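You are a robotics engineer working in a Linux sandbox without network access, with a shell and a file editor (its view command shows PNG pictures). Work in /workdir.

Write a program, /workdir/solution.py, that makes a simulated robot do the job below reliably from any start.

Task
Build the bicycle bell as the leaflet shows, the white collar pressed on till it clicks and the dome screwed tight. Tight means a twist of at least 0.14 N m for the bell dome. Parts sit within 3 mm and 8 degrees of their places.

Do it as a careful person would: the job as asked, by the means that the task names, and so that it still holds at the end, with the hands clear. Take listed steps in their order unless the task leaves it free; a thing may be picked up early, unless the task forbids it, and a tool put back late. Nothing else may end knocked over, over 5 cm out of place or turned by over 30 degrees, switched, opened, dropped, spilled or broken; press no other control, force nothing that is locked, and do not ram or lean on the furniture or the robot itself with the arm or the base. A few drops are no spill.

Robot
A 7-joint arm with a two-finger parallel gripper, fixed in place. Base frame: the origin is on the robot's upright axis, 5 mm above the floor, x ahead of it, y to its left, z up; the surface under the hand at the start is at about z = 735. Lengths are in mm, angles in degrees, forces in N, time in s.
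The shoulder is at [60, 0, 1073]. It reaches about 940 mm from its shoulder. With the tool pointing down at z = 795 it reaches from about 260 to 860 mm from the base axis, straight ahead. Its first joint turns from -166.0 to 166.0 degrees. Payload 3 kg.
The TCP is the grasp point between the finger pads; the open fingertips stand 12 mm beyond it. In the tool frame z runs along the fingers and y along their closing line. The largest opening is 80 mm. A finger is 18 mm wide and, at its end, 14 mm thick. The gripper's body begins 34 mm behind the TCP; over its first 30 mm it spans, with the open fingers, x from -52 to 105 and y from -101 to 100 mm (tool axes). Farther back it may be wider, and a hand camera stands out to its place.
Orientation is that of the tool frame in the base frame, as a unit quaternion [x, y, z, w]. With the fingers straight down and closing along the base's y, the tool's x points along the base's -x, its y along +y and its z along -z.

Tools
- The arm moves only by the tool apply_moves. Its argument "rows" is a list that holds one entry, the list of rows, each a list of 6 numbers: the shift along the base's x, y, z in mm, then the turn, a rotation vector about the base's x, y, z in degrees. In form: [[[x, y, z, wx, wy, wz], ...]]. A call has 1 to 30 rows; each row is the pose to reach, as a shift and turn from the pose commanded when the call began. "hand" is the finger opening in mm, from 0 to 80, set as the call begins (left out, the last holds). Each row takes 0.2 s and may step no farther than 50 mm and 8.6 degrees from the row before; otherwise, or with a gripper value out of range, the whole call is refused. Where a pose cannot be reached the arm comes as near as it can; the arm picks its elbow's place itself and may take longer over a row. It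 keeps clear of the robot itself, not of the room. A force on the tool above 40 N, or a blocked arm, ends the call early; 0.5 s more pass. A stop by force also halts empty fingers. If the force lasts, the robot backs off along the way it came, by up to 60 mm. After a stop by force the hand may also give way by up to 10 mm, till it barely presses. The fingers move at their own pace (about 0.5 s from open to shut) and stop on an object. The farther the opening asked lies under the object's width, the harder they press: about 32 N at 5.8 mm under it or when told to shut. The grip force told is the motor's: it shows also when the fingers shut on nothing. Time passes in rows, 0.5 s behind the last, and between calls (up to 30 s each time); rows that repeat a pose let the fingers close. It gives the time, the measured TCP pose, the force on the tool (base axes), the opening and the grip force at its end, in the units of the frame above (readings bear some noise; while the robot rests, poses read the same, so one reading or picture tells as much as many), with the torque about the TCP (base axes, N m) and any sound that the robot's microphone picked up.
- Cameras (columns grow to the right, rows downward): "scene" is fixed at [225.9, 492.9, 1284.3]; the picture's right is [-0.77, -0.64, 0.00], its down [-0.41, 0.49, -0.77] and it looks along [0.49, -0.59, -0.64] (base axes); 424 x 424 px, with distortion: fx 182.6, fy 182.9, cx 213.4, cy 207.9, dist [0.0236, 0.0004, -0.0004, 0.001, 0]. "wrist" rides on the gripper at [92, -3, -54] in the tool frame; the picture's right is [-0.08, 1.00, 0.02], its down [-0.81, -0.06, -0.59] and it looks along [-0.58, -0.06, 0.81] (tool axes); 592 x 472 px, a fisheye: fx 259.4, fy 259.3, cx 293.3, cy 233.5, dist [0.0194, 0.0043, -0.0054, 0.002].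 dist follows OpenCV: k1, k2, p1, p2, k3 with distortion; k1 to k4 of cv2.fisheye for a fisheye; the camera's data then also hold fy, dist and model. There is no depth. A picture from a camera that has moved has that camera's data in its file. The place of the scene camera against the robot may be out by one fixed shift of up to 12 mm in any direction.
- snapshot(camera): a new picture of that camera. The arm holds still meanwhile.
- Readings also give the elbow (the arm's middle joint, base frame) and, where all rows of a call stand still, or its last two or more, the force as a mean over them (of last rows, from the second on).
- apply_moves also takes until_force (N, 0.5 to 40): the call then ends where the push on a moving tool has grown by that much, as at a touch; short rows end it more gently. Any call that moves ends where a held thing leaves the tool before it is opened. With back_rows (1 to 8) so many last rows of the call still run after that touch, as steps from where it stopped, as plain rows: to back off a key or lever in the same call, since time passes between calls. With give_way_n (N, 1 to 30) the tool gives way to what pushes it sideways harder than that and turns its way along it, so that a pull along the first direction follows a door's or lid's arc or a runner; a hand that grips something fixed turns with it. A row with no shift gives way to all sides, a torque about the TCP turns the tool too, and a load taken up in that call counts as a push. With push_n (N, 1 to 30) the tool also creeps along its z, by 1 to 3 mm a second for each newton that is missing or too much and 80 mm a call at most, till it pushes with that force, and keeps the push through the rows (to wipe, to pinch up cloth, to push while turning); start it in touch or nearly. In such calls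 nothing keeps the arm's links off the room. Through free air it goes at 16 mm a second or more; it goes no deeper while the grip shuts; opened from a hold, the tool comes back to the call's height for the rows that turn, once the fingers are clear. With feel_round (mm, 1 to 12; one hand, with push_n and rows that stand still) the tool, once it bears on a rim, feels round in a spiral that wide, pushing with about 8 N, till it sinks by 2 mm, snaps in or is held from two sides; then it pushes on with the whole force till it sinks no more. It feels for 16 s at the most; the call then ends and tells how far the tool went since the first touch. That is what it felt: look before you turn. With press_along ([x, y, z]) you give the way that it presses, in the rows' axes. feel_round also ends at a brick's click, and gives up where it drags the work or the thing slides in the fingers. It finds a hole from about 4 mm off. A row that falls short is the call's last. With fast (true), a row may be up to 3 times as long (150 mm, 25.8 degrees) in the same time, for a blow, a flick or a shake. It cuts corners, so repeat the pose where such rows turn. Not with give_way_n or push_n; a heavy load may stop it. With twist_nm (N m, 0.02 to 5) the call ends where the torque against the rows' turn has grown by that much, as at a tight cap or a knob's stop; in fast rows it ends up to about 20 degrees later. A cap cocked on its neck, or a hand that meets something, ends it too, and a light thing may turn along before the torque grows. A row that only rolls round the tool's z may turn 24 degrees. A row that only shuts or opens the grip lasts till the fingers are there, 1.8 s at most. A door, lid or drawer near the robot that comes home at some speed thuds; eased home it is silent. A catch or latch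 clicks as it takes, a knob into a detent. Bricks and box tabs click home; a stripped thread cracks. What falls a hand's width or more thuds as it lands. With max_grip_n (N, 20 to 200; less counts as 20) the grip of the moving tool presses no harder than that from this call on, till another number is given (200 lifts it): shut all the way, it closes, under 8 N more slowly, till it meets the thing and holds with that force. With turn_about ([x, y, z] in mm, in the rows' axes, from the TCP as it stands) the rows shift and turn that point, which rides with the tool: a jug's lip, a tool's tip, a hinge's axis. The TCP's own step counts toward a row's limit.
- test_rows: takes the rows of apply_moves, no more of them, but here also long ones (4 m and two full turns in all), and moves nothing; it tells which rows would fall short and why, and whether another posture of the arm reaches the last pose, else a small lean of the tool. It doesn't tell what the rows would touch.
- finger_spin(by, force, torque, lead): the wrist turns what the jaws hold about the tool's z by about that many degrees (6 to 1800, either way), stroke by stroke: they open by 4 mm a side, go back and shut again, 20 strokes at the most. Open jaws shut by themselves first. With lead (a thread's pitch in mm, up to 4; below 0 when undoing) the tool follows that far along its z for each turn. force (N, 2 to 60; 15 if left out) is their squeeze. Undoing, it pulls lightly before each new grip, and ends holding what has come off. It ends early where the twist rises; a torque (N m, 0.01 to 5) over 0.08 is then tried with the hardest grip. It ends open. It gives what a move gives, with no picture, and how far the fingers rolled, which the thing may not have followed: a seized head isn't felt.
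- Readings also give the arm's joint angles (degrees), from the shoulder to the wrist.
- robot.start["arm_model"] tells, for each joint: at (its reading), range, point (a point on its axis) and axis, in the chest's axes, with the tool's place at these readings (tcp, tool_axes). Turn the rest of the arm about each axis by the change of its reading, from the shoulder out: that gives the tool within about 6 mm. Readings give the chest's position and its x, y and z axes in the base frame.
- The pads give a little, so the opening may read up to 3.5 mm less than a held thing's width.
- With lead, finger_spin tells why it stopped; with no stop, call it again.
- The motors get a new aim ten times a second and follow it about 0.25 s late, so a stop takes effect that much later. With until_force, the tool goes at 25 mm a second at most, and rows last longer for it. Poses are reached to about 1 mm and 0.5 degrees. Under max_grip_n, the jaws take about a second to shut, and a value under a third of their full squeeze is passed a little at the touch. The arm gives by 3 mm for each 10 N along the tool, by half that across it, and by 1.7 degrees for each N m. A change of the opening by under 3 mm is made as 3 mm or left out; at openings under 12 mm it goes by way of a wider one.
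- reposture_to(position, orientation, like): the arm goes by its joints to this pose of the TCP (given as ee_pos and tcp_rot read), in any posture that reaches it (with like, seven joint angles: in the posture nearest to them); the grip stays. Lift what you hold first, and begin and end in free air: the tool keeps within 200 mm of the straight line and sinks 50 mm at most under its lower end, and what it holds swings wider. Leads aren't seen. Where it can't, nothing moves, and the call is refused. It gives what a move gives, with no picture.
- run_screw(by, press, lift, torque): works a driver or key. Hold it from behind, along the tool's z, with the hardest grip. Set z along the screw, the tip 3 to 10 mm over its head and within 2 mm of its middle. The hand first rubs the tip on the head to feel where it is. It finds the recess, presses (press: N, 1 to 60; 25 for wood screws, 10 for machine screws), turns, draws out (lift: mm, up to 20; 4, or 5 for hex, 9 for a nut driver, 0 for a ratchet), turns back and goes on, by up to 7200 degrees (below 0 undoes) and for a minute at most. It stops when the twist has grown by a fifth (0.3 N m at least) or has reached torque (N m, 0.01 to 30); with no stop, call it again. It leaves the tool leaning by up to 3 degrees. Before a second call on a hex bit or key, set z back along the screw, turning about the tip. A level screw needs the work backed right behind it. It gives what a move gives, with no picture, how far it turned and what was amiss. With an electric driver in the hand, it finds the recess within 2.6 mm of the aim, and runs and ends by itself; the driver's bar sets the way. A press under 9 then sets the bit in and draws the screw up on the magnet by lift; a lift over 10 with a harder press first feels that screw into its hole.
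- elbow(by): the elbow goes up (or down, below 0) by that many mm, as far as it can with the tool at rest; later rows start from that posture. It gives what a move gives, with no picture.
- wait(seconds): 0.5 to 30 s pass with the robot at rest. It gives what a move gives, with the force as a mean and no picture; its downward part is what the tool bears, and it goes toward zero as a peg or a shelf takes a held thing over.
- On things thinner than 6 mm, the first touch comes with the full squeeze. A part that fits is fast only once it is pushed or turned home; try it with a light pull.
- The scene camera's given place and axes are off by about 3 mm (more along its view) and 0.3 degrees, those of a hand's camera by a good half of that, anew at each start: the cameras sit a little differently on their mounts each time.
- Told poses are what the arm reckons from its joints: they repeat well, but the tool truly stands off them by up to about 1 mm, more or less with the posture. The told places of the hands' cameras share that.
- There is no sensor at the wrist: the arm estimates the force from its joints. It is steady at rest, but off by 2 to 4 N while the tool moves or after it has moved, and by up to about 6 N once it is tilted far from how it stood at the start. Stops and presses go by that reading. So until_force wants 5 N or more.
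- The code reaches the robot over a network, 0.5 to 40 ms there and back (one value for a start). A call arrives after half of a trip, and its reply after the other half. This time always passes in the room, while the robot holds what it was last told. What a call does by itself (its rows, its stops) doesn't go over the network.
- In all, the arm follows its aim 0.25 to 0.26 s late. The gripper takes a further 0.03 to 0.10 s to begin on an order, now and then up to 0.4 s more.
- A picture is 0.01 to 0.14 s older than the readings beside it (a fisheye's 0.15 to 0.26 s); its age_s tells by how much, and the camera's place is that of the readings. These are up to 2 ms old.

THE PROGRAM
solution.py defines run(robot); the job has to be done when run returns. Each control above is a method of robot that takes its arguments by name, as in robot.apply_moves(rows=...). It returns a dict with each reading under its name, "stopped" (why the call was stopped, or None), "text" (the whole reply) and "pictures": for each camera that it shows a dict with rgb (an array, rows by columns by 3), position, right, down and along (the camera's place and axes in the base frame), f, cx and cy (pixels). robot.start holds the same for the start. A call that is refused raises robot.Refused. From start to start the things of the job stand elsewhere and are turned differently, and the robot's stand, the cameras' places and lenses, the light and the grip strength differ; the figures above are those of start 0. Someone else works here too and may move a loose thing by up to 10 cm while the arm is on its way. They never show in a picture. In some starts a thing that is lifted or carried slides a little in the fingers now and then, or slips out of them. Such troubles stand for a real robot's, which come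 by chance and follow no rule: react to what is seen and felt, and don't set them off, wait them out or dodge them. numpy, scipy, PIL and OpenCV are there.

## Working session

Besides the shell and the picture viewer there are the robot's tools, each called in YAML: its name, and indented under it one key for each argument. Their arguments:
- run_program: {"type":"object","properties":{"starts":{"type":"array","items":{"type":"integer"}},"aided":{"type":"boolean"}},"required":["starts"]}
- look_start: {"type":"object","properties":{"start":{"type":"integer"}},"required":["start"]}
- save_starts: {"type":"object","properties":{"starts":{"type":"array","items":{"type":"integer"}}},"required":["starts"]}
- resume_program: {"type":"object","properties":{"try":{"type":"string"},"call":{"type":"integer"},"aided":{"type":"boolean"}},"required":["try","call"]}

Start 0 reads:
clock: 0.0
ee_pos: [371.8, -63.1, 1073.5]
tcp_rot: [0.001, 1.0, 0.0, 0.001]
force: [0.0, -0.1, 0.0]
wrist_torque: [0.01, 0.0, 0.0]
grip_width: 80.1
grasp_force: 0.1
joint angles: [-0.5, -43.5, -10.0, 156.7, -7.5, 66.5, -4.7]
elbow: [-99.0, -13.0, 1357.9]
chest position: [0.1, 0.2, 1073.0]
chest axes: [[1.0, 0.0, 0.0], [0.0, 1.0, 0.0], [0.0, 0.0, 1.0]]
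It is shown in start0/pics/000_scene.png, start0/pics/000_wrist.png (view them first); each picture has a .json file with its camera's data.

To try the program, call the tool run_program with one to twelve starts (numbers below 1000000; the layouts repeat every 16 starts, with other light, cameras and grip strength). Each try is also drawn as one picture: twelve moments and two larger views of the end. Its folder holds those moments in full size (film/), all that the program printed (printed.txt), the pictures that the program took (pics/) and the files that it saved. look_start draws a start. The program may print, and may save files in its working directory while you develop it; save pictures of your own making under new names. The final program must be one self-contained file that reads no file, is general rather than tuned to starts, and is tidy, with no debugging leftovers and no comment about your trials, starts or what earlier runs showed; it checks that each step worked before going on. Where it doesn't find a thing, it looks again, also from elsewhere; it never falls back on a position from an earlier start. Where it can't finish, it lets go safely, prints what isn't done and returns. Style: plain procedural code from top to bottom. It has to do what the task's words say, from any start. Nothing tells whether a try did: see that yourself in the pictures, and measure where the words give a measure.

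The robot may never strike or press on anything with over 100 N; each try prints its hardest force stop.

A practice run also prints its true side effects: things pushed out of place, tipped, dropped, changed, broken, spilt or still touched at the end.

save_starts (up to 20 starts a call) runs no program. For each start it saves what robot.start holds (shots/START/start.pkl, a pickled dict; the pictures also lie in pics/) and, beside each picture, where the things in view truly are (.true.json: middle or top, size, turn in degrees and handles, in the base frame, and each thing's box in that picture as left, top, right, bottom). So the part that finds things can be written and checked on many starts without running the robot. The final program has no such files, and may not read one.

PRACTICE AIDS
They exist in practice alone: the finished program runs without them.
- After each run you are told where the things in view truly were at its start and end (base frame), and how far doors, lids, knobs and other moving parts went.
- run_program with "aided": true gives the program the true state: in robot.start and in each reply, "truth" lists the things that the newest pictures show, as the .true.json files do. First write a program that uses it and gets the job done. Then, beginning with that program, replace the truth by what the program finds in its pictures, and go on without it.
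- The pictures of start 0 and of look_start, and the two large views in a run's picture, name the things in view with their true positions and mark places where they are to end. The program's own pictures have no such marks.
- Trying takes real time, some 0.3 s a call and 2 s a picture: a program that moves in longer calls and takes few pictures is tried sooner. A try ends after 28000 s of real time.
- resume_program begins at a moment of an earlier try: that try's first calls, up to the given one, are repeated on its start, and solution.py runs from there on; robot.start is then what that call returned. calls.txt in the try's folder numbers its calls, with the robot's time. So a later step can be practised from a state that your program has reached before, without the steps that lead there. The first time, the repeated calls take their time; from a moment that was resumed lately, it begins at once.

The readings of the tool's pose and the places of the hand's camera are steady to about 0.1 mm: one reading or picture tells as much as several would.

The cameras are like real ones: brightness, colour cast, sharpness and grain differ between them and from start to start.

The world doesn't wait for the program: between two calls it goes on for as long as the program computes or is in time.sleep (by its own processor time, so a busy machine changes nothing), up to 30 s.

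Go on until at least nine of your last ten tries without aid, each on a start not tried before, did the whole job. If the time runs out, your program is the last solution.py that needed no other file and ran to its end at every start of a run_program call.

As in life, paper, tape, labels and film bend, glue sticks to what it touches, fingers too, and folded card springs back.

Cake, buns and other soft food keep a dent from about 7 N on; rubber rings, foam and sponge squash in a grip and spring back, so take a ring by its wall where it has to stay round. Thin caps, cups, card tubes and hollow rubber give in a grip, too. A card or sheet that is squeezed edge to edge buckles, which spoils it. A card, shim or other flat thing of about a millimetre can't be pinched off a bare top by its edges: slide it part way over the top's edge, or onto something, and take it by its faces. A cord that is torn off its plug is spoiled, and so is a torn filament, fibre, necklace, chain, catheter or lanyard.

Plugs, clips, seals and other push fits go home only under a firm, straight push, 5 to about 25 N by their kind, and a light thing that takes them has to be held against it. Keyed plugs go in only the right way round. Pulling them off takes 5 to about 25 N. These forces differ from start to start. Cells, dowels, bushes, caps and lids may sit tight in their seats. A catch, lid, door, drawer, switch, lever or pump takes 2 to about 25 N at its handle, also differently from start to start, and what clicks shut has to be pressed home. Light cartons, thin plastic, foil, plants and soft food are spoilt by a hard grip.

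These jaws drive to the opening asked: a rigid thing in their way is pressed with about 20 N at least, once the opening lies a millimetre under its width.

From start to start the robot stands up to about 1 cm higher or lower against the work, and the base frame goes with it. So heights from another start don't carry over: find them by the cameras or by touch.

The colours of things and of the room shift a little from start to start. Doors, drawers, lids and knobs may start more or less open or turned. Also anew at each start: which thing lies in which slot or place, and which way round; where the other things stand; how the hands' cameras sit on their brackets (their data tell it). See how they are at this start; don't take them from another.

```bash
cd /workdir; ls -laR . | head -60; cat start0/pics/*.json
```

```text
.:
total 16
drwxr-xr-x  4 agent agent 4096 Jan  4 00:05 .
drwxr-xr-x 22 root  root  4096 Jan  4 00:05 ..
drwxr-xr-x  2 agent agent 4096 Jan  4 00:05 pics
drwxr-xr-x  3 agent agent 4096 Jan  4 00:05 start0

./pics:
total 8
drwxr-xr-x 2 agent agent 4096 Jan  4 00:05 .
drwxr-xr-x 4 agent agent 4096 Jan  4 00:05 ..

./start0:
total 12
drwxr-xr-x 3 agent agent 4096 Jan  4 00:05 .
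drwxr-xr-x 4 agent agent 4096 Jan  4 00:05 ..
drwxr-xr-x 2 agent agent 4096 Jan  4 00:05 pics

./start0/pics:
total 636
drwxr-xr-x 2 agent agent   4096 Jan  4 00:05 .
drwxr-xr-x 3 agent agent   4096 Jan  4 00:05 ..
-rw-r--r-- 1 agent agent    274 Jan  1  1970 000_scene.json
-rw-r--r-- 1 agent agent 301680 Jan  1  1970 000_scene.png
-rw-r--r-- 1 agent agent    273 Jan  1  1970 000_wrist.json
-rw-r--r-- 1 agent agent 329913 Jan  1  1970 000_wrist.png
{"position": [225.9, 492.9, 1284.3], "right": [-0.7674, -0.6411, 0.0], "down": [-0.4088, 0.4893, -0.7704], "along": [0.4939, -0.5912, -0.6376], "f": 182.6, "cx": 213.4, "cy": 207.9, "fy": 182.9, "dist": [0.0236, 0.0004, -0.0004, 0.001, 0], "model": "radial", "age_s": 0.102}{"position": [280.8, -66.2, 1127.6], "right": [0.0839, 0.9963, -0.0158], "down": [0.8058, -0.0585, 0.5893], "along": [0.5862, -0.0621, -0.8078], "f": 259.4, "cx": 293.3, "cy": 233.5, "fy": 259.3, "dist": [0.0194, 0.0043, -0.0054, 0.002], "model": "fisheye", "age_s": 0.223}
```

View /workdir/start0/pics/000_scene.png

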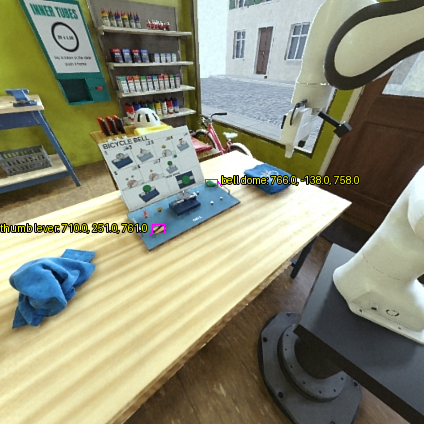

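View /workdir/start0/pics/000_wrist.png

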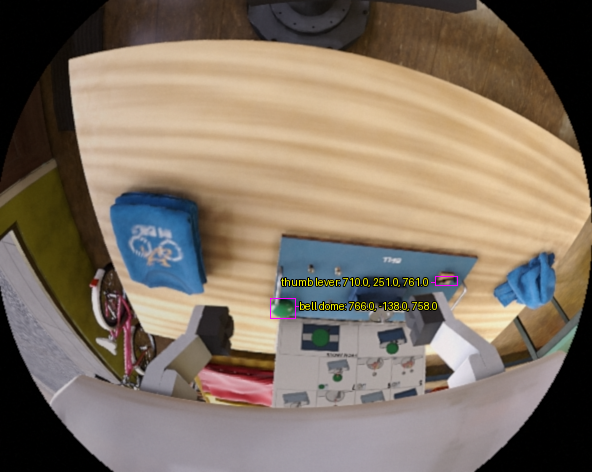

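save_starts:
  starts: [0,1,2,3,4,5,6,7,8,9,10,11,12,13,14,15]

```text
shots/0: start.pkl, pics/000_scene.true.json, pics/000_wrist.true.json
shots/1: start.pkl, pics/000_scene.true.json, pics/000_wrist.true.json
shots/2: start.pkl, pics/000_scene.true.json, pics/000_wrist.true.json
shots/3: start.pkl, pics/000_scene.true.json, pics/000_wrist.true.json
shots/4: start.pkl, pics/000_scene.true.json, pics/000_wrist.true.json
shots/5: start.pkl, pics/000_scene.true.json, pics/000_wrist.true.json
shots/6: start.pkl, pics/000_scene.true.json, pics/000_wrist.true.json
shots/7: start.pkl, pics/000_scene.true.json, pics/000_wrist.true.json
shots/8: start.pkl, pics/000_scene.true.json, pics/000_wrist.true.json
shots/9: start.pkl, pics/000_scene.true.json, pics/000_wrist.true.json
shots/10: start.pkl, pics/000_scene.true.json, pics/000_wrist.true.json
shots/11: start.pkl, pics/000_scene.true.json, pics/000_wrist.true.json
shots/12: start.pkl, pics/000_scene.true.json, pics/000_wrist.true.json
shots/13: start.pkl, pics/000_scene.true.json, pics/000_wrist.true.json
shots/14: start.pkl, pics/000_scene.true.json, pics/000_wrist.true.json
shots/15: start.pkl, pics/000_scene.true.json, pics/000_wrist.true.json
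```

```bash
cd /workdir; ls -R shots | head -40; cat shots/0/pics/*.true.json; nproc; free -g; python -c "import cv2, scipy, numpy; print(cv2.__version__, scipy.__version__, numpy.__version__)"; pip list 2>/dev/null
```

```text
shots:
0
1
10
11
12
13
14
15
2
3
4
5
6
7
8
9

shots/0:
pics
start.pkl

shots/0/pics:
000_scene.json
000_scene.png
000_scene.true.json
000_wrist.json
000_wrist.png
000_wrist.true.json

shots/1:
pics
start.pkl

shots/1/pics:
000_scene.json
000_scene.png
000_scene.true.json
000_wrist.json
000_wrist.png
{"time_s": 0.0, "things": [{"name": "thumb lever", "centre": [710.0, 251.0, 761.0], "size": [32.0, 49.0, 12.0], "yaw": -147.0, "tilt": 0, "foot_top_z": [755.0, 767.0], "box": [152, 224, 164, 233]}, {"name": "bell dome", "centre": [766.0, -138.0, 758.0], "size": [58.0, 58.0, 22.0], "yaw": -72.0, "tilt": 0, "foot_top_z": [747.0, 770.0], "box": [205, 179, 217, 187]}]}{"time_s": 0.0, "things": [{"name": "thumb lever", "centre": [710.0, 251.0, 761.0], "size": [32.0, 49.0, 12.0], "yaw": -147.0, "tilt": 0, "foot_top_z": [755.0, 767.0], "box": [435, 276, 457, 285]}, {"name": "bell dome", "centre": [766.0, -138.0, 758.0], "size": [58.0, 58.0, 22.0], "yaw": -72.0, "tilt": 0, "foot_top_z": [747.0, 770.0], "box": [270, 298, 295, 318]}]}2
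               total        used        free      shared  buff/cache   available
Mem:               3           0           3           0           0           3
Swap:              0           0           0
4.12.0 1.16.1 2.3.5
```

```bash
cd /workdir; for i in $(seq 0 15); do echo == $i; python - <<E
import json
for c in ['scene','wrist']:
    d=json.load(open('shots/$i/pics/000_%s.true.json'%c))
    for t in d['things']: print(c,t)
E
done; python - <<E
import pickle
d=pickle.load(open('/workdir/shots/0/start.pkl','rb'))
for k,v in d.items():
    if k!='pictures': print(k,':',v)
for k,v in d['pictures'].items():
    print(k,{a:(b if a!='rgb' else b.shape) for a,b in v.items()})
E
```

```text
== 0
scene {'name': 'thumb lever', 'centre': [710.0, 251.0, 761.0], 'size': [32.0, 49.0, 12.0], 'yaw': -147.0, 'tilt': 0, 'foot_top_z': [755.0, 767.0], 'box': [152, 224, 164, 233]}
scene {'name': 'bell dome', 'centre': [766.0, -138.0, 758.0], 'size': [58.0, 58.0, 22.0], 'yaw': -72.0, 'tilt': 0, 'foot_top_z': [747.0, 770.0], 'box': [205, 179, 217, 187]}
wrist {'name': 'thumb lever', 'centre': [710.0, 251.0, 761.0], 'size': [32.0, 49.0, 12.0], 'yaw': -147.0, 'tilt': 0, 'foot_top_z': [755.0, 767.0], 'box': [435, 276, 457, 285]}
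wrist {'name': 'bell dome', 'centre': [766.0, -138.0, 758.0], 'size': [58.0, 58.0, 22.0], 'yaw': -72.0, 'tilt': 0, 'foot_top_z': [747.0, 770.0], 'box': [270, 298, 295, 318]}
== 1
scene {'name': 'thumb lever', 'centre': [575.0, 387.0, 761.0], 'size': [32.0, 49.0, 12.0], 'yaw': 171.0, 'tilt': 0, 'foot_top_z': [755.0, 767.0], 'box': [176, 293, 189, 299]}
scene {'name': 'gear wheel', 'centre': [692.0, 403.0, 759.0], 'size': [19.0, 19.0, 6.0], 'yaw': -40.0, 'tilt': 0, 'foot_top_z': [756.0, 762.0]}
scene {'name': 'striker arm', 'centre': [650.0, 450.0, 764.0], 'size': [43.0, 12.0, 16.0], 'yaw': 146.0, 'tilt': 0, 'foot_top_z': [756.0, 772.0], 'box': [159, 283, 165, 292]}
scene {'name': 'bell dome', 'centre': [840.0, 155.0, 758.0], 'size': [58.0, 58.0, 22.0], 'yaw': 160.0, 'tilt': 0, 'foot_top_z': [747.0, 769.0], 'box': [202, 240, 213, 248]}
wrist {'name': 'thumb lever', 'centre': [575.0, 387.0, 761.0], 'size': [32.0, 49.0, 12.0], 'yaw': 171.0, 'tilt': 0, 'foot_top_z': [755.0, 767.0], 'box': [510, 287, 525, 306]}
wrist {'name': 'gear wheel', 'centre': [692.0, 403.0, 759.0], 'size': [19.0, 19.0, 6.0], 'yaw': -40.0, 'tilt': 0, 'foot_top_z': [756.0, 762.0], 'box': [492, 329, 500, 337]}
wrist {'name': 'striker arm', 'centre': [650.0, 450.0, 764.0], 'size': [43.0, 12.0, 16.0], 'yaw': 146.0, 'tilt': 0, 'foot_top_z': [756.0, 772.0], 'box': [510, 314, 526, 329]}
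wrist {'name': 'bell dome', 'centre': [840.0, 155.0, 758.0], 'size': [58.0, 58.0, 22.0], 'yaw': 160.0, 'tilt': 0, 'foot_top_z': [747.0, 769.0]}
== 2
scene {'name': 'thumb lever', 'centre': [597.0, 533.0, 756.0], 'size': [32.0, 49.0, 12.0], 'yaw': 2.0, 'tilt': 0, 'foot_top_z': [750.0, 762.0], 'box': [83, 235, 102, 244]}
scene {'name': 'gear wheel', 'centre': [709.0, 478.0, 754.0], 'size': [19.0, 19.0, 6.0], 'yaw': 81.0, 'tilt': 0, 'foot_top_z': [751.0, 757.0], 'box': [100, 209, 106, 213]}
scene {'name': 'striker arm', 'centre': [701.0, 540.0, 759.0], 'size': [43.0, 12.0, 16.0], 'yaw': 116.0, 'tilt': 0, 'foot_top_z': [751.0, 767.0], 'box': [76, 213, 90, 222]}
scene {'name': 'striker ring', 'centre': [634.0, 253.0, 754.0], 'size': [13.0, 13.0, 4.0], 'yaw': -92.0, 'tilt': 0, 'foot_top_z': [752.0, 756.0]}
scene {'name': 'bell dome', 'centre': [696.0, 191.0, 753.0], 'size': [58.0, 58.0, 22.0], 'yaw': 152.0, 'tilt': 0, 'foot_top_z': [742.0, 764.0], 'box': [173, 182, 189, 193]}
scene {'name': 'bell stand', 'centre': [684.0, 368.0, 785.0], 'size': [120.0, 84.0, 86.0], 'yaw': -82.0, 'tilt': 0, 'foot_top_z': [742.0, 829.0], 'box': [116, 187, 159, 220]}
scene {'name': 'bell kit board', 'centre': [674.0, 367.0, 754.0], 'size': [460.0, 240.0, 47.0], 'yaw': -82.0, 'tilt': 0, 'foot_top_z': [730.0, 778.0], 'box': [57, 170, 211, 270]}
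wrist {'name': 'thumb lever', 'centre': [597.0, 533.0, 756.0], 'size': [32.0, 49.0, 12.0], 'yaw': 2.0, 'tilt': 0, 'foot_top_z': [750.0, 762.0], 'box': [429, 220, 451, 234]}
wrist {'name': 'gear wheel', 'centre': [709.0, 478.0, 754.0], 'size': [19.0, 19.0, 6.0], 'yaw': 81.0, 'tilt': 0, 'foot_top_z': [751.0, 757.0], 'box': [397, 273, 407, 281]}
wrist {'name': 'striker arm', 'centre': [701.0, 540.0, 759.0], 'size': [43.0, 12.0, 16.0], 'yaw': 116.0, 'tilt': 0, 'foot_top_z': [751.0, 767.0], 'box': [422, 266, 441, 278]}
wrist {'name': 'striker ring', 'centre': [634.0, 253.0, 754.0], 'size': [13.0, 13.0, 4.0], 'yaw': -92.0, 'tilt': 0, 'foot_top_z': [752.0, 756.0], 'box': [284, 250, 292, 257]}
wrist {'name': 'bell dome', 'centre': [696.0, 191.0, 753.0], 'size': [58.0, 58.0, 22.0], 'yaw': 152.0, 'tilt': 0, 'foot_top_z': [742.0, 764.0], 'box': [241, 265, 272, 293]}
wrist {'name': 'bell stand', 'centre': [684.0, 368.0, 785.0], 'size': [120.0, 84.0, 86.0], 'yaw': -82.0, 'tilt': 0, 'foot_top_z': [742.0, 829.0], 'box': [316, 245, 388, 304]}
wrist {'name': 'bell kit board', 'centre': [674.0, 367.0, 754.0], 'size': [460.0, 240.0, 47.0], 'yaw': -82.0, 'tilt': 0, 'foot_top_z': [730.0, 778.0], 'box': [211, 182, 467, 318]}
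== 3
scene {'name': 'thumb lever', 'centre': [564.0, 549.0, 764.0], 'size': [32.0, 49.0, 12.0], 'yaw': -128.0, 'tilt': 0, 'foot_top_z': [758.0, 770.0]}
scene {'name': 'gear wheel', 'centre': [673.0, 505.0, 762.0], 'size': [19.0, 19.0, 6.0], 'yaw': -85.0, 'tilt': 0, 'foot_top_z': [759.0, 765.0]}
scene {'name': 'striker arm', 'centre': [665.0, 567.0, 767.0], 'size': [43.0, 12.0, 16.0], 'yaw': 156.0, 'tilt': 0, 'foot_top_z': [759.0, 775.0]}
scene {'name': 'bell dome', 'centre': [654.0, 207.0, 761.0], 'size': [58.0, 58.0, 22.0], 'yaw': 152.0, 'tilt': 0, 'foot_top_z': [750.0, 772.0], 'box': [210, 264, 220, 272]}
wrist {'name': 'thumb lever', 'centre': [564.0, 549.0, 764.0], 'size': [32.0, 49.0, 12.0], 'yaw': -128.0, 'tilt': 0, 'foot_top_z': [758.0, 770.0], 'box': [298, 254, 323, 268]}
wrist {'name': 'gear wheel', 'centre': [673.0, 505.0, 762.0], 'size': [19.0, 19.0, 6.0], 'yaw': -85.0, 'tilt': 0, 'foot_top_z': [759.0, 765.0], 'box': [285, 295, 294, 301]}
wrist {'name': 'striker arm', 'centre': [665.0, 567.0, 767.0], 'size': [43.0, 12.0, 16.0], 'yaw': 156.0, 'tilt': 0, 'foot_top_z': [759.0, 775.0], 'box': [311, 289, 322, 302]}
wrist {'name': 'bell dome', 'centre': [654.0, 207.0, 761.0], 'size': [58.0, 58.0, 22.0], 'yaw': 152.0, 'tilt': 0, 'foot_top_z': [750.0, 772.0], 'box': [154, 285, 179, 306]}
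== 4
scene {'name': 'thumb lever', 'centre': [640.0, 322.0, 772.0], 'size': [32.0, 49.0, 12.0], 'yaw': 19.0, 'tilt': 0, 'foot_top_z': [766.0, 778.0], 'box': [184, 293, 202, 310]}
scene {'name': 'gear wheel', 'centre': [746.0, 255.0, 770.0], 'size': [19.0, 19.0, 6.0], 'yaw': -102.0, 'tilt': 0, 'foot_top_z': [767.0, 773.0], 'box': [183, 265, 189, 270]}
scene {'name': 'striker arm', 'centre': [749.0, 318.0, 775.0], 'size': [43.0, 12.0, 16.0], 'yaw': 129.0, 'tilt': 0, 'foot_top_z': [767.0, 783.0], 'box': [168, 272, 174, 284]}
scene {'name': 'striker ring', 'centre': [632.0, 48.0, 770.0], 'size': [13.0, 13.0, 4.0], 'yaw': 115.0, 'tilt': 0, 'foot_top_z': [768.0, 772.0]}
scene {'name': 'striker ring', 'centre': [630.0, -8.0, 770.0], 'size': [13.0, 13.0, 4.0], 'yaw': -91.0, 'tilt': 0, 'foot_top_z': [768.0, 772.0]}
scene {'name': 'retaining collar', 'centre': [737.0, 51.0, 771.0], 'size': [12.0, 12.0, 7.0], 'yaw': -3.0, 'tilt': 0, 'foot_top_z': [768.0, 775.0]}
scene {'name': 'bell dome', 'centre': [739.0, -23.0, 769.0], 'size': [58.0, 58.0, 22.0], 'yaw': 51.0, 'tilt': 0, 'foot_top_z': [758.0, 780.0], 'box': [229, 224, 242, 235]}
scene {'name': 'folded blue t-shirt', 'centre': [600.0, -311.0, 798.0], 'size': [189.0, 229.0, 21.0], 'yaw': -92.0, 'tilt': 0, 'foot_top_z': [787.0, 808.0], 'box': [268, 193, 322, 224]}
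scene {'name': 'folded blue t-shirt', 'centre': [601.0, -310.0, 776.0], 'size': [189.0, 229.0, 21.0], 'yaw': -91.0, 'tilt': 0, 'foot_top_z': [764.0, 789.0], 'box': [269, 209, 322, 228]}
scene {'name': 'folded blue t-shirt', 'centre': [605.0, -318.0, 756.0], 'size': [189.0, 229.0, 21.0], 'yaw': -94.0, 'tilt': 0, 'foot_top_z': [743.0, 768.0], 'box': [268, 209, 311, 230]}
scene {'name': 'bell stand', 'centre': [702.0, 152.0, 801.0], 'size': [120.0, 84.0, 86.0], 'yaw': -93.0, 'tilt': 0, 'foot_top_z': [758.0, 844.0], 'box': [196, 239, 235, 275]}
scene {'name': 'bell kit board', 'centre': [692.0, 153.0, 769.0], 'size': [460.0, 240.0, 47.0], 'yaw': -93.0, 'tilt': 0, 'foot_top_z': [746.0, 793.0], 'box': [143, 219, 278, 339]}
wrist {'name': 'thumb lever', 'centre': [640.0, 322.0, 772.0], 'size': [32.0, 49.0, 12.0], 'yaw': 19.0, 'tilt': 0, 'foot_top_z': [766.0, 778.0], 'box': [507, 220, 527, 231]}
wrist {'name': 'gear wheel', 'centre': [746.0, 255.0, 770.0], 'size': [19.0, 19.0, 6.0], 'yaw': -102.0, 'tilt': 0, 'foot_top_z': [767.0, 773.0], 'box': [471, 272, 481, 283]}
wrist {'name': 'striker arm', 'centre': [749.0, 318.0, 775.0], 'size': [43.0, 12.0, 16.0], 'yaw': 129.0, 'tilt': 0, 'foot_top_z': [767.0, 783.0], 'box': [492, 268, 509, 284]}
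wrist {'name': 'striker ring', 'centre': [632.0, 48.0, 770.0], 'size': [13.0, 13.0, 4.0], 'yaw': 115.0, 'tilt': 0, 'foot_top_z': [768.0, 772.0], 'box': [380, 225, 389, 234]}
wrist {'name': 'striker ring', 'centre': [630.0, -8.0, 770.0], 'size': [13.0, 13.0, 4.0], 'yaw': -91.0, 'tilt': 0, 'foot_top_z': [768.0, 772.0], 'box': [343, 226, 352, 235]}
wrist {'name': 'retaining collar', 'centre': [737.0, 51.0, 771.0], 'size': [12.0, 12.0, 7.0], 'yaw': -3.0, 'tilt': 0, 'foot_top_z': [768.0, 775.0], 'box': [374, 282, 382, 291]}
wrist {'name': 'bell dome', 'centre': [739.0, -23.0, 769.0], 'size': [58.0, 58.0, 22.0], 'yaw': 51.0, 'tilt': 0, 'foot_top_z': [758.0, 780.0], 'box': [314, 272, 351, 305]}
wrist {'name': 'folded blue t-shirt', 'centre': [600.0, -311.0, 798.0], 'size': [189.0, 229.0, 21.0], 'yaw': -92.0, 'tilt': 0, 'foot_top_z': [787.0, 808.0], 'box': [60, 149, 200, 301]}
wrist {'name': 'folded blue t-shirt', 'centre': [601.0, -310.0, 776.0], 'size': [189.0, 229.0, 21.0], 'yaw': -91.0, 'tilt': 0, 'foot_top_z': [764.0, 789.0], 'box': [65, 141, 204, 278]}
wrist {'name': 'folded blue t-shirt', 'centre': [605.0, -318.0, 756.0], 'size': [189.0, 229.0, 21.0], 'yaw': -94.0, 'tilt': 0, 'foot_top_z': [743.0, 768.0], 'box': [168, 148, 200, 259]}
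wrist {'name': 'bell stand', 'centre': [702.0, 152.0, 801.0], 'size': [120.0, 84.0, 86.0], 'yaw': -93.0, 'tilt': 0, 'foot_top_z': [758.0, 844.0], 'box': [398, 237, 477, 301]}
wrist {'name': 'bell kit board', 'centre': [692.0, 153.0, 769.0], 'size': [460.0, 240.0, 47.0], 'yaw': -93.0, 'tilt': 0, 'foot_top_z': [746.0, 793.0], 'box': [298, 170, 542, 315]}
== 5
scene {'name': 'thumb lever', 'centre': [425.0, 595.0, 760.0], 'size': [32.0, 49.0, 12.0], 'yaw': -90.0, 'tilt': 0, 'foot_top_z': [754.0, 766.0]}
scene {'name': 'gear wheel', 'centre': [538.0, 627.0, 758.0], 'size': [19.0, 19.0, 6.0], 'yaw': -31.0, 'tilt': 0, 'foot_top_z': [755.0, 761.0]}
scene {'name': 'striker arm', 'centre': [493.0, 672.0, 763.0], 'size': [43.0, 12.0, 16.0], 'yaw': 163.0, 'tilt': 0, 'foot_top_z': [755.0, 771.0]}
scene {'name': 'bell dome', 'centre': [697.0, 421.0, 757.0], 'size': [58.0, 58.0, 22.0], 'yaw': -159.0, 'tilt': 0, 'foot_top_z': [746.0, 768.0], 'box': [265, 272, 274, 278]}
wrist {'name': 'thumb lever', 'centre': [425.0, 595.0, 760.0], 'size': [32.0, 49.0, 12.0], 'yaw': -90.0, 'tilt': 0, 'foot_top_z': [754.0, 766.0], 'box': [377, 241, 397, 264]}
wrist {'name': 'gear wheel', 'centre': [538.0, 627.0, 758.0], 'size': [19.0, 19.0, 6.0], 'yaw': -31.0, 'tilt': 0, 'foot_top_z': [755.0, 761.0], 'box': [389, 290, 398, 297]}
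wrist {'name': 'striker arm', 'centre': [493.0, 672.0, 763.0], 'size': [43.0, 12.0, 16.0], 'yaw': 163.0, 'tilt': 0, 'foot_top_z': [755.0, 771.0], 'box': [410, 268, 423, 286]}
wrist {'name': 'bell dome', 'centre': [697.0, 421.0, 757.0], 'size': [58.0, 58.0, 22.0], 'yaw': -159.0, 'tilt': 0, 'foot_top_z': [746.0, 768.0], 'box': [292, 334, 316, 351]}
== 6
scene {'name': 'thumb lever', 'centre': [574.0, 458.0, 762.0], 'size': [32.0, 49.0, 12.0], 'yaw': 116.0, 'tilt': 0, 'foot_top_z': [756.0, 768.0], 'box': [115, 314, 125, 331]}
scene {'name': 'gear wheel', 'centre': [704.0, 436.0, 760.0], 'size': [19.0, 19.0, 6.0], 'yaw': 103.0, 'tilt': 0, 'foot_top_z': [757.0, 763.0], 'box': [116, 291, 122, 296]}
scene {'name': 'striker arm', 'centre': [692.0, 497.0, 765.0], 'size': [43.0, 12.0, 16.0], 'yaw': -178.0, 'tilt': 0, 'foot_top_z': [757.0, 773.0], 'box': [97, 299, 103, 309]}
scene {'name': 'striker ring', 'centre': [644.0, 207.0, 760.0], 'size': [13.0, 13.0, 4.0], 'yaw': 90.0, 'tilt': 0, 'foot_top_z': [758.0, 762.0]}
scene {'name': 'striker ring', 'centre': [655.0, 152.0, 760.0], 'size': [13.0, 13.0, 4.0], 'yaw': 83.0, 'tilt': 0, 'foot_top_z': [758.0, 762.0]}
scene {'name': 'retaining collar', 'centre': [745.0, 235.0, 762.0], 'size': [12.0, 12.0, 7.0], 'yaw': 12.0, 'tilt': 0, 'foot_top_z': [758.0, 765.0]}
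scene {'name': 'bell dome', 'centre': [805.0, 139.0, 759.0], 'size': [58.0, 58.0, 22.0], 'yaw': -148.0, 'tilt': 0, 'foot_top_z': [748.0, 771.0], 'box': [173, 250, 184, 259]}
scene {'name': 'folded blue t-shirt', 'centre': [701.0, -149.0, 788.0], 'size': [189.0, 229.0, 21.0], 'yaw': -78.0, 'tilt': 0, 'foot_top_z': [778.0, 799.0], 'box': [209, 230, 253, 252]}
scene {'name': 'folded blue t-shirt', 'centre': [702.0, -148.0, 767.0], 'size': [189.0, 229.0, 21.0], 'yaw': -77.0, 'tilt': 0, 'foot_top_z': [755.0, 780.0], 'box': [210, 242, 253, 256]}
scene {'name': 'folded blue t-shirt', 'centre': [707.0, -155.0, 746.0], 'size': [189.0, 229.0, 21.0], 'yaw': -80.0, 'tilt': 0, 'foot_top_z': [734.0, 759.0], 'box': [210, 245, 253, 259]}
wrist {'name': 'thumb lever', 'centre': [574.0, 458.0, 762.0], 'size': [32.0, 49.0, 12.0], 'yaw': 116.0, 'tilt': 0, 'foot_top_z': [756.0, 768.0], 'box': [550, 159, 568, 189]}
wrist {'name': 'gear wheel', 'centre': [704.0, 436.0, 760.0], 'size': [19.0, 19.0, 6.0], 'yaw': 103.0, 'tilt': 0, 'foot_top_z': [757.0, 763.0], 'box': [526, 224, 533, 233]}
wrist {'name': 'striker arm', 'centre': [692.0, 497.0, 765.0], 'size': [43.0, 12.0, 16.0], 'yaw': -178.0, 'tilt': 0, 'foot_top_z': [757.0, 773.0], 'box': [544, 218, 555, 234]}
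wrist {'name': 'striker ring', 'centre': [644.0, 207.0, 760.0], 'size': [13.0, 13.0, 4.0], 'yaw': 90.0, 'tilt': 0, 'foot_top_z': [758.0, 762.0], 'box': [450, 188, 458, 197]}
wrist {'name': 'striker ring', 'centre': [655.0, 152.0, 760.0], 'size': [13.0, 13.0, 4.0], 'yaw': 83.0, 'tilt': 0, 'foot_top_z': [758.0, 762.0], 'box': [420, 191, 429, 200]}
wrist {'name': 'retaining collar', 'centre': [745.0, 235.0, 762.0], 'size': [12.0, 12.0, 7.0], 'yaw': 12.0, 'tilt': 0, 'foot_top_z': [758.0, 765.0], 'box': [446, 237, 453, 244]}
wrist {'name': 'bell dome', 'centre': [805.0, 139.0, 759.0], 'size': [58.0, 58.0, 22.0], 'yaw': -148.0, 'tilt': 0, 'foot_top_z': [748.0, 771.0], 'box': [381, 247, 411, 273]}
wrist {'name': 'folded blue t-shirt', 'centre': [701.0, -149.0, 788.0], 'size': [189.0, 229.0, 21.0], 'yaw': -78.0, 'tilt': 0, 'foot_top_z': [778.0, 799.0], 'box': [169, 146, 304, 271]}
wrist {'name': 'folded blue t-shirt', 'centre': [702.0, -148.0, 767.0], 'size': [189.0, 229.0, 21.0], 'yaw': -77.0, 'tilt': 0, 'foot_top_z': [755.0, 780.0], 'box': [172, 137, 304, 245]}
wrist {'name': 'folded blue t-shirt', 'centre': [707.0, -155.0, 746.0], 'size': [189.0, 229.0, 21.0], 'yaw': -80.0, 'tilt': 0, 'foot_top_z': [734.0, 759.0], 'box': [184, 141, 286, 184]}
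== 7
scene {'name': 'thumb lever', 'centre': [715.0, 302.0, 773.0], 'size': [32.0, 49.0, 12.0], 'yaw': -140.0, 'tilt': 0, 'foot_top_z': [767.0, 779.0], 'box': [138, 302, 152, 315]}
scene {'name': 'striker arm', 'centre': [817.0, 299.0, 776.0], 'size': [43.0, 12.0, 16.0], 'yaw': 80.0, 'tilt': 0, 'foot_top_z': [768.0, 784.0], 'box': [125, 288, 138, 296]}
< truncated lines 97-142 >
... 'foot_top_z': [770.0, 782.0], 'box': [200, 216, 207, 228]}
scene {'name': 'striker arm', 'centre': [827.0, 201.0, 779.0], 'size': [43.0, 12.0, 16.0], 'yaw': 27.0, 'tilt': 0, 'foot_top_z': [771.0, 787.0], 'box': [181, 208, 191, 211]}
scene {'name': 'bell dome', 'centre': [767.0, -113.0, 773.0], 'size': [58.0, 58.0, 22.0], 'yaw': 138.0, 'tilt': 0, 'foot_top_z': [762.0, 784.0], 'box': [236, 172, 248, 183]}
wrist {'name': 'thumb lever', 'centre': [732.0, 195.0, 776.0], 'size': [32.0, 49.0, 12.0], 'yaw': 85.0, 'tilt': 0, 'foot_top_z': [770.0, 782.0], 'box': [223, 282, 238, 300]}
wrist {'name': 'striker arm', 'centre': [827.0, 201.0, 779.0], 'size': [43.0, 12.0, 16.0], 'yaw': 27.0, 'tilt': 0, 'foot_top_z': [771.0, 787.0], 'box': [232, 312, 245, 323]}
wrist {'name': 'bell dome', 'centre': [767.0, -113.0, 773.0], 'size': [58.0, 58.0, 22.0], 'yaw': 138.0, 'tilt': 0, 'foot_top_z': [762.0, 784.0], 'box': [119, 272, 139, 291]}
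== 11
scene {'name': 'thumb lever', 'centre': [532.0, 466.0, 772.0], 'size': [32.0, 49.0, 12.0], 'yaw': -122.0, 'tilt': 0, 'foot_top_z': [766.0, 778.0], 'box': [165, 270, 178, 282]}
scene {'name': 'gear wheel', 'centre': [644.0, 434.0, 770.0], 'size': [19.0, 19.0, 6.0], 'yaw': -78.0, 'tilt': 0, 'foot_top_z': [767.0, 773.0]}
scene {'name': 'striker arm', 'centre': [631.0, 495.0, 775.0], 'size': [43.0, 12.0, 16.0], 'yaw': -107.0, 'tilt': 0, 'foot_top_z': [767.0, 783.0], 'box': [151, 256, 164, 260]}
scene {'name': 'bell dome', 'centre': [732.0, 149.0, 769.0], 'size': [58.0, 58.0, 22.0], 'yaw': -141.0, 'tilt': 0, 'foot_top_z': [758.0, 780.0], 'box': [225, 220, 239, 229]}
scene {'name': 'bell stand', 'centre': [629.0, 322.0, 802.0], 'size': [120.0, 84.0, 86.0], 'yaw': -77.0, 'tilt': 0, 'foot_top_z': [758.0, 845.0], 'box': [185, 231, 222, 261]}
scene {'name': 'bell kit board', 'centre': [619.0, 320.0, 770.0], 'size': [460.0, 240.0, 47.0], 'yaw': -77.0, 'tilt': 0, 'foot_top_z': [746.0, 794.0], 'box': [136, 218, 269, 307]}
wrist {'name': 'thumb lever', 'centre': [532.0, 466.0, 772.0], 'size': [32.0, 49.0, 12.0], 'yaw': -122.0, 'tilt': 0, 'foot_top_z': [766.0, 778.0], 'box': [303, 194, 332, 213]}
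wrist {'name': 'gear wheel', 'centre': [644.0, 434.0, 770.0], 'size': [19.0, 19.0, 6.0], 'yaw': -78.0, 'tilt': 0, 'foot_top_z': [767.0, 773.0], 'box': [295, 248, 305, 256]}
wrist {'name': 'striker arm', 'centre': [631.0, 495.0, 775.0], 'size': [43.0, 12.0, 16.0], 'yaw': -107.0, 'tilt': 0, 'foot_top_z': [767.0, 783.0], 'box': [319, 242, 341, 252]}
wrist {'name': 'bell dome', 'centre': [732.0, 149.0, 769.0], 'size': [58.0, 58.0, 22.0], 'yaw': -141.0, 'tilt': 0, 'foot_top_z': [758.0, 780.0], 'box': [168, 265, 192, 275]}
wrist {'name': 'bell stand', 'centre': [629.0, 322.0, 802.0], 'size': [120.0, 84.0, 86.0], 'yaw': -77.0, 'tilt': 0, 'foot_top_z': [758.0, 845.0], 'box': [209, 221, 278, 276]}
wrist {'name': 'bell kit board', 'centre': [619.0, 320.0, 770.0], 'size': [460.0, 240.0, 47.0], 'yaw': -77.0, 'tilt': 0, 'foot_top_z': [746.0, 794.0], 'box': [129, 158, 361, 285]}
== 12
scene {'name': 'thumb lever', 'centre': [705.0, 260.0, 774.0], 'size': [32.0, 49.0, 12.0], 'yaw': -64.0, 'tilt': 0, 'foot_top_z': [768.0, 780.0]}
scene {'name': 'gear wheel', 'centre': [790.0, 196.0, 772.0], 'size': [19.0, 19.0, 6.0], 'yaw': -99.0, 'tilt': 0, 'foot_top_z': [769.0, 775.0]}
scene {'name': 'striker arm', 'centre': [802.0, 258.0, 777.0], 'size': [43.0, 12.0, 16.0], 'yaw': -64.0, 'tilt': 0, 'foot_top_z': [769.0, 785.0]}
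scene {'name': 'striker ring', 'centre': [644.0, 10.0, 772.0], 'size': [13.0, 13.0, 4.0], 'yaw': 78.0, 'tilt': 0, 'foot_top_z': [770.0, 774.0]}
scene {'name': 'striker ring', 'centre': [632.0, -45.0, 772.0], 'size': [13.0, 13.0, 4.0], 'yaw': -113.0, 'tilt': 0, 'foot_top_z': [770.0, 774.0]}
scene {'name': 'bell dome', 'centre': [751.0, -137.0, 772.0], 'size': [58.0, 58.0, 22.0], 'yaw': -165.0, 'tilt': 0, 'foot_top_z': [760.0, 783.0], 'box': [238, 255, 252, 269]}
scene {'name': 'bell stand', 'centre': [729.0, 102.0, 804.0], 'size': [120.0, 84.0, 86.0], 'yaw': -102.0, 'tilt': 0, 'foot_top_z': [760.0, 847.0], 'box': [204, 209, 227, 235]}
scene {'name': 'bell kit board', 'centre': [719.0, 104.0, 772.0], 'size': [460.0, 240.0, 47.0], 'yaw': -102.0, 'tilt': 0, 'foot_top_z': [748.0, 796.0], 'box': [182, 192, 255, 273]}
wrist {'name': 'thumb lever', 'centre': [705.0, 260.0, 774.0], 'size': [32.0, 49.0, 12.0], 'yaw': -64.0, 'tilt': 0, 'foot_top_z': [768.0, 780.0], 'box': [335, 310, 345, 330]}
wrist {'name': 'gear wheel', 'centre': [790.0, 196.0, 772.0], 'size': [19.0, 19.0, 6.0], 'yaw': -99.0, 'tilt': 0, 'foot_top_z': [769.0, 775.0], 'box': [297, 344, 308, 351]}
wrist {'name': 'striker arm', 'centre': [802.0, 258.0, 777.0], 'size': [43.0, 12.0, 16.0], 'yaw': -64.0, 'tilt': 0, 'foot_top_z': [769.0, 785.0], 'box': [322, 349, 344, 359]}
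wrist {'name': 'striker ring', 'centre': [644.0, 10.0, 772.0], 'size': [13.0, 13.0, 4.0], 'yaw': 78.0, 'tilt': 0, 'foot_top_z': [770.0, 774.0], 'box': [195, 281, 202, 289]}
wrist {'name': 'striker ring', 'centre': [632.0, -45.0, 772.0], 'size': [13.0, 13.0, 4.0], 'yaw': -113.0, 'tilt': 0, 'foot_top_z': [770.0, 774.0], 'box': [166, 273, 174, 280]}
wrist {'name': 'bell dome', 'centre': [751.0, -137.0, 772.0], 'size': [58.0, 58.0, 22.0], 'yaw': -165.0, 'tilt': 0, 'foot_top_z': [760.0, 783.0], 'box': [139, 301, 165, 325]}
wrist {'name': 'bell stand', 'centre': [729.0, 102.0, 804.0], 'size': [120.0, 84.0, 86.0], 'yaw': -102.0, 'tilt': 0, 'foot_top_z': [760.0, 847.0], 'box': [220, 298, 289, 357]}
wrist {'name': 'bell kit board', 'centre': [719.0, 104.0, 772.0], 'size': [460.0, 240.0, 47.0], 'yaw': -102.0, 'tilt': 0, 'foot_top_z': [748.0, 796.0], 'box': [136, 231, 397, 364]}
== 13
scene {'name': 'thumb lever', 'centre': [651.0, 317.0, 764.0], 'size': [32.0, 49.0, 12.0], 'yaw': -77.0, 'tilt': 0, 'foot_top_z': [758.0, 770.0], 'box': [122, 278, 133, 291]}
scene {'name': 'gear wheel', 'centre': [745.0, 265.0, 762.0], 'size': [19.0, 19.0, 6.0], 'yaw': -108.0, 'tilt': 0, 'foot_top_z': [759.0, 765.0], 'box': [121, 256, 128, 262]}
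scene {'name': 'striker arm', 'centre': [747.0, 328.0, 767.0], 'size': [43.0, 12.0, 16.0], 'yaw': -57.0, 'tilt': 0, 'foot_top_z': [759.0, 775.0], 'box': [102, 264, 111, 275]}
scene {'name': 'bell dome', 'centre': [758.0, 4.0, 761.0], 'size': [58.0, 58.0, 22.0], 'yaw': 96.0, 'tilt': 0, 'foot_top_z': [750.0, 772.0], 'box': [170, 218, 183, 228]}
scene {'name': 'folded blue t-shirt', 'centre': [606.0, -303.0, 790.0], 'size': [189.0, 229.0, 21.0], 'yaw': -92.0, 'tilt': 0, 'foot_top_z': [780.0, 800.0], 'box': [218, 187, 272, 216]}
scene {'name': 'folded blue t-shirt', 'centre': [608.0, -303.0, 769.0], 'size': [189.0, 229.0, 21.0], 'yaw': -91.0, 'tilt': 0, 'foot_top_z': [756.0, 781.0], 'box': [219, 202, 273, 220]}
scene {'name': 'folded blue t-shirt', 'centre': [611.0, -310.0, 748.0], 'size': [189.0, 229.0, 21.0], 'yaw': -93.0, 'tilt': 0, 'foot_top_z': [736.0, 760.0], 'box': [219, 206, 271, 223]}
wrist {'name': 'thumb lever', 'centre': [651.0, 317.0, 764.0], 'size': [32.0, 49.0, 12.0], 'yaw': -77.0, 'tilt': 0, 'foot_top_z': [758.0, 770.0], 'box': [534, 282, 550, 302]}
wrist {'name': 'gear wheel', 'centre': [745.0, 265.0, 762.0], 'size': [19.0, 19.0, 6.0], 'yaw': -108.0, 'tilt': 0, 'foot_top_z': [759.0, 765.0]}
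wrist {'name': 'striker arm', 'centre': [747.0, 328.0, 767.0], 'size': [43.0, 12.0, 16.0], 'yaw': -57.0, 'tilt': 0, 'foot_top_z': [759.0, 775.0], 'box': [521, 317, 535, 329]}
wrist {'name': 'bell dome', 'centre': [758.0, 4.0, 761.0], 'size': [58.0, 58.0, 22.0], 'yaw': 96.0, 'tilt': 0, 'foot_top_z': [750.0, 772.0], 'box': [405, 318, 434, 343]}
wrist {'name': 'folded blue t-shirt', 'centre': [606.0, -303.0, 790.0], 'size': [189.0, 229.0, 21.0], 'yaw': -92.0, 'tilt': 0, 'foot_top_z': [780.0, 800.0], 'box': [219, 215, 331, 327]}
wrist {'name': 'folded blue t-shirt', 'centre': [608.0, -303.0, 769.0], 'size': [189.0, 229.0, 21.0], 'yaw': -91.0, 'tilt': 0, 'foot_top_z': [756.0, 781.0], 'box': [223, 206, 330, 307]}
wrist {'name': 'folded blue t-shirt', 'centre': [611.0, -310.0, 748.0], 'size': [189.0, 229.0, 21.0], 'yaw': -93.0, 'tilt': 0, 'foot_top_z': [736.0, 760.0], 'box': [227, 204, 306, 212]}
== 14
scene {'name': 'thumb lever', 'centre': [584.0, 485.0, 761.0], 'size': [32.0, 49.0, 12.0], 'yaw': 79.0, 'tilt': 0, 'foot_top_z': [755.0, 767.0], 'box': [141, 285, 147, 303]}
scene {'name': 'gear wheel', 'centre': [702.0, 451.0, 759.0], 'size': [19.0, 19.0, 6.0], 'yaw': -89.0, 'tilt': 0, 'foot_top_z': [756.0, 762.0], 'box': [127, 261, 134, 267]}
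scene {'name': 'striker arm', 'centre': [694.0, 513.0, 764.0], 'size': [43.0, 12.0, 16.0], 'yaw': -6.0, 'tilt': 0, 'foot_top_z': [756.0, 772.0], 'box': [109, 271, 117, 282]}
scene {'name': 'bell dome', 'centre': [751.0, 195.0, 758.0], 'size': [58.0, 58.0, 22.0], 'yaw': -81.0, 'tilt': 0, 'foot_top_z': [747.0, 769.0], 'box': [173, 217, 188, 229]}
scene {'name': 'bell stand', 'centre': [675.0, 342.0, 790.0], 'size': [120.0, 84.0, 86.0], 'yaw': -83.0, 'tilt': 0, 'foot_top_z': [747.0, 834.0], 'box': [142, 231, 185, 269]}
scene {'name': 'bell kit board', 'centre': [665.0, 340.0, 759.0], 'size': [460.0, 240.0, 47.0], 'yaw': -83.0, 'tilt': 0, 'foot_top_z': [735.0, 783.0], 'box': [81, 211, 231, 334]}
wrist {'name': 'thumb lever', 'centre': [584.0, 485.0, 761.0], 'size': [32.0, 49.0, 12.0], 'yaw': 79.0, 'tilt': 0, 'foot_top_z': [755.0, 767.0], 'box': [370, 267, 394, 291]}
wrist {'name': 'gear wheel', 'centre': [702.0, 451.0, 759.0], 'size': [19.0, 19.0, 6.0], 'yaw': -89.0, 'tilt': 0, 'foot_top_z': [756.0, 762.0], 'box': [351, 317, 361, 324]}
wrist {'name': 'striker arm', 'centre': [694.0, 513.0, 764.0], 'size': [43.0, 12.0, 16.0], 'yaw': -6.0, 'tilt': 0, 'foot_top_z': [756.0, 772.0], 'box': [380, 311, 390, 326]}
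wrist {'name': 'bell dome', 'centre': [751.0, 195.0, 758.0], 'size': [58.0, 58.0, 22.0], 'yaw': -81.0, 'tilt': 0, 'foot_top_z': [747.0, 769.0], 'box': [227, 322, 253, 343]}
wrist {'name': 'bell stand', 'centre': [675.0, 342.0, 790.0], 'size': [120.0, 84.0, 86.0], 'yaw': -83.0, 'tilt': 0, 'foot_top_z': [747.0, 834.0], 'box': [272, 293, 336, 344]}
wrist {'name': 'bell kit board', 'centre': [665.0, 340.0, 759.0], 'size': [460.0, 240.0, 47.0], 'yaw': -83.0, 'tilt': 0, 'foot_top_z': [735.0, 783.0], 'box': [179, 241, 421, 341]}
== 15
scene {'name': 'thumb lever', 'centre': [619.0, 403.0, 772.0], 'size': [32.0, 49.0, 12.0], 'yaw': -34.0, 'tilt': 0, 'foot_top_z': [766.0, 778.0], 'box': [132, 292, 146, 299]}
scene {'name': 'gear wheel', 'centre': [722.0, 376.0, 770.0], 'size': [19.0, 19.0, 6.0], 'yaw': -98.0, 'tilt': 0, 'foot_top_z': [767.0, 773.0], 'box': [135, 272, 141, 276]}
scene {'name': 'striker arm', 'centre': [716.0, 439.0, 775.0], 'size': [43.0, 12.0, 16.0], 'yaw': -94.0, 'tilt': 0, 'foot_top_z': [767.0, 783.0], 'box': [114, 277, 127, 285]}
scene {'name': 'bell dome', 'centre': [750.0, 103.0, 769.0], 'size': [58.0, 58.0, 22.0], 'yaw': 146.0, 'tilt': 0, 'foot_top_z': [758.0, 780.0], 'box': [190, 244, 203, 254]}
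scene {'name': 'folded blue t-shirt', 'centre': [661.0, -206.0, 798.0], 'size': [189.0, 229.0, 21.0], 'yaw': -84.0, 'tilt': 0, 'foot_top_z': [787.0, 808.0], 'box': [232, 221, 285, 247]}
scene {'name': 'folded blue t-shirt', 'centre': [663.0, -205.0, 777.0], 'size': [189.0, 229.0, 21.0], 'yaw': -83.0, 'tilt': 0, 'foot_top_z': [764.0, 789.0], 'box': [233, 233, 285, 251]}
scene {'name': 'folded blue t-shirt', 'centre': [667.0, -212.0, 756.0], 'size': [189.0, 229.0, 21.0], 'yaw': -85.0, 'tilt': 0, 'foot_top_z': [743.0, 768.0], 'box': [233, 236, 284, 254]}
wrist {'name': 'thumb lever', 'centre': [619.0, 403.0, 772.0], 'size': [32.0, 49.0, 12.0], 'yaw': -34.0, 'tilt': 0, 'foot_top_z': [766.0, 778.0], 'box': [531, 207, 540, 226]}
wrist {'name': 'gear wheel', 'centre': [722.0, 376.0, 770.0], 'size': [19.0, 19.0, 6.0], 'yaw': -98.0, 'tilt': 0, 'foot_top_z': [767.0, 773.0]}
wrist {'name': 'striker arm', 'centre': [716.0, 439.0, 775.0], 'size': [43.0, 12.0, 16.0], 'yaw': -94.0, 'tilt': 0, 'foot_top_z': [767.0, 783.0], 'box': [524, 248, 536, 254]}
wrist {'name': 'bell dome', 'centre': [750.0, 103.0, 769.0], 'size': [58.0, 58.0, 22.0], 'yaw': 146.0, 'tilt': 0, 'foot_top_z': [758.0, 780.0], 'box': [400, 252, 427, 277]}
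wrist {'name': 'folded blue t-shirt', 'centre': [661.0, -206.0, 798.0], 'size': [189.0, 229.0, 21.0], 'yaw': -84.0, 'tilt': 0, 'foot_top_z': [787.0, 808.0], 'box': [201, 177, 320, 289]}
wrist {'name': 'folded blue t-shirt', 'centre': [663.0, -205.0, 777.0], 'size': [189.0, 229.0, 21.0], 'yaw': -83.0, 'tilt': 0, 'foot_top_z': [764.0, 789.0], 'box': [203, 168, 321, 264]}
wrist {'name': 'folded blue t-shirt', 'centre': [667.0, -212.0, 756.0], 'size': [189.0, 229.0, 21.0], 'yaw': -85.0, 'tilt': 0, 'foot_top_z': [743.0, 768.0], 'box': [206, 168, 270, 182]}
stopped : None
text : clock: 0.0
ee_pos: [371.8, -63.1, 1073.5]
tcp_rot: [0.001, 1.0, 0.0, 0.001]
force: [0.0, -0.1, 0.0]
wrist_torque: [0.01, 0.0, 0.0]
grip_width: 80.1
grasp_force: 0.1
joint angles: [-0.5, -43.5, -10.0, 156.7, -7.5, 66.5, -4.7]
elbow: [-99.0, -13.0, 1357.9]
chest position: [0.1, 0.2, 1073.0]
chest axes: [[1.0, 0.0, 0.0], [0.0, 1.0, 0.0], [0.0, 0.0, 1.0]]
clock : 0.0
ee_pos : [371.8, -63.1, 1073.5]
tcp_rot : [0.001, 1.0, 0.0, 0.001]
force : [0.0, -0.1, 0.0]
wrist_torque : [0.01, 0.0, 0.0]
grip_width : 80.1
grasp_force : 0.1
joint angles : [-0.5, -43.5, -10.0, 156.7, -7.5, 66.5, -4.7]
elbow : [-99.0, -13.0, 1357.9]
chest position : [0.1, 0.2, 1073.0]
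chest axes : [[1.0, 0.0, 0.0], [0.0, 1.0, 0.0], [0.0, 0.0, 1.0]]
arm_model : {'at': [-0.48, -43.48, -9.99, 156.67, -7.47, 66.5, -4.67], 'range': [[-164.0, 164.0], [-99.0, 99.0], [-164.0, 164.0], [6.0, 174.0], [-164.0, 164.0], [-33.0, 179.0], [-209.0, 119.0]], 'point': [[60.0, 0.0, 0.0], [60.0, 0.0, 0.0], [-157.4, 1.8, 229.3], [-98.6, -13.0, 285.2], [284.0, -55.7, 207.5], [284.0, -55.7, 207.5], [371.8, -63.1, 100.6]], 'axis': [[0.0, 0.0, 1.0], [0.0084, 1.0, 0.0], [-0.6881, 0.0058, 0.7256], [0.1342, 0.9837, 0.1194], [0.9143, -0.0764, -0.3979], [0.0834, 0.9965, 0.0001], [0.001, 0.0, -1.0]], 'slides': [False, False, False, False, False, False, False], 'tcp': [371.9, -63.1, 0.6], 'tool_axes': [[-1.0, 0.0019, -0.001], [0.0019, 1.0, 0.0], [0.001, 0.0, -1.0]]}
scene {'position': array([ 225.9,  492.9, 1284.3]), 'right': array([-0.7674, -0.6411,  0.    ]), 'down': array([-0.4088,  0.4893, -0.7704]), 'along': array([ 0.4939, -0.5912, -0.6376]), 'f': 182.6, 'cx': 213.4, 'cy': 207.9, 'fy': 182.9, 'dist': array([ 0.0236,  0.0004, -0.0004,  0.001 ,  0.    ]), 'model': 'radial', 'age_s': 0.102, 'rgb': (424, 424, 3)}
wrist {'position': array([ 280.8,  -66.2, 1127.6]), 'right': array([ 0.0839,  0.9963, -0.0158]), 'down': array([ 0.8058, -0.0585,  0.5893]), 'along': array([ 0.5862, -0.0621, -0.8078]), 'f': 259.4, 'cx': 293.3, 'cy': 233.5, 'fy': 259.3, 'dist': array([ 0.0194,  0.0043, -0.0054,  0.002 ]), 'model': 'fisheye', 'age_s': 0.223, 'rgb': (472, 592, 3)}
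```

```bash
cd /workdir; mkdir -p my; python - <<E
from PIL import Image
import numpy as np
ims=[np.array(Image.open(f'shots/{i}/pics/000_wrist.png').convert('RGB')) for i in range(16)]
for k in range(2):
    M=np.vstack([np.hstack([ims[(k*9+r*3+c)%16] for c in range(3)]) for r in range(3)])
    Image.fromarray(M).save(f'my/w{k}.png')
im=Image.open('shots/0/pics/000_scene.png').crop((90,115,260,260)).resize((1190,1015),Image.BICUBIC); im.save('my/s0.png')
E
```

```text
(no output)
```

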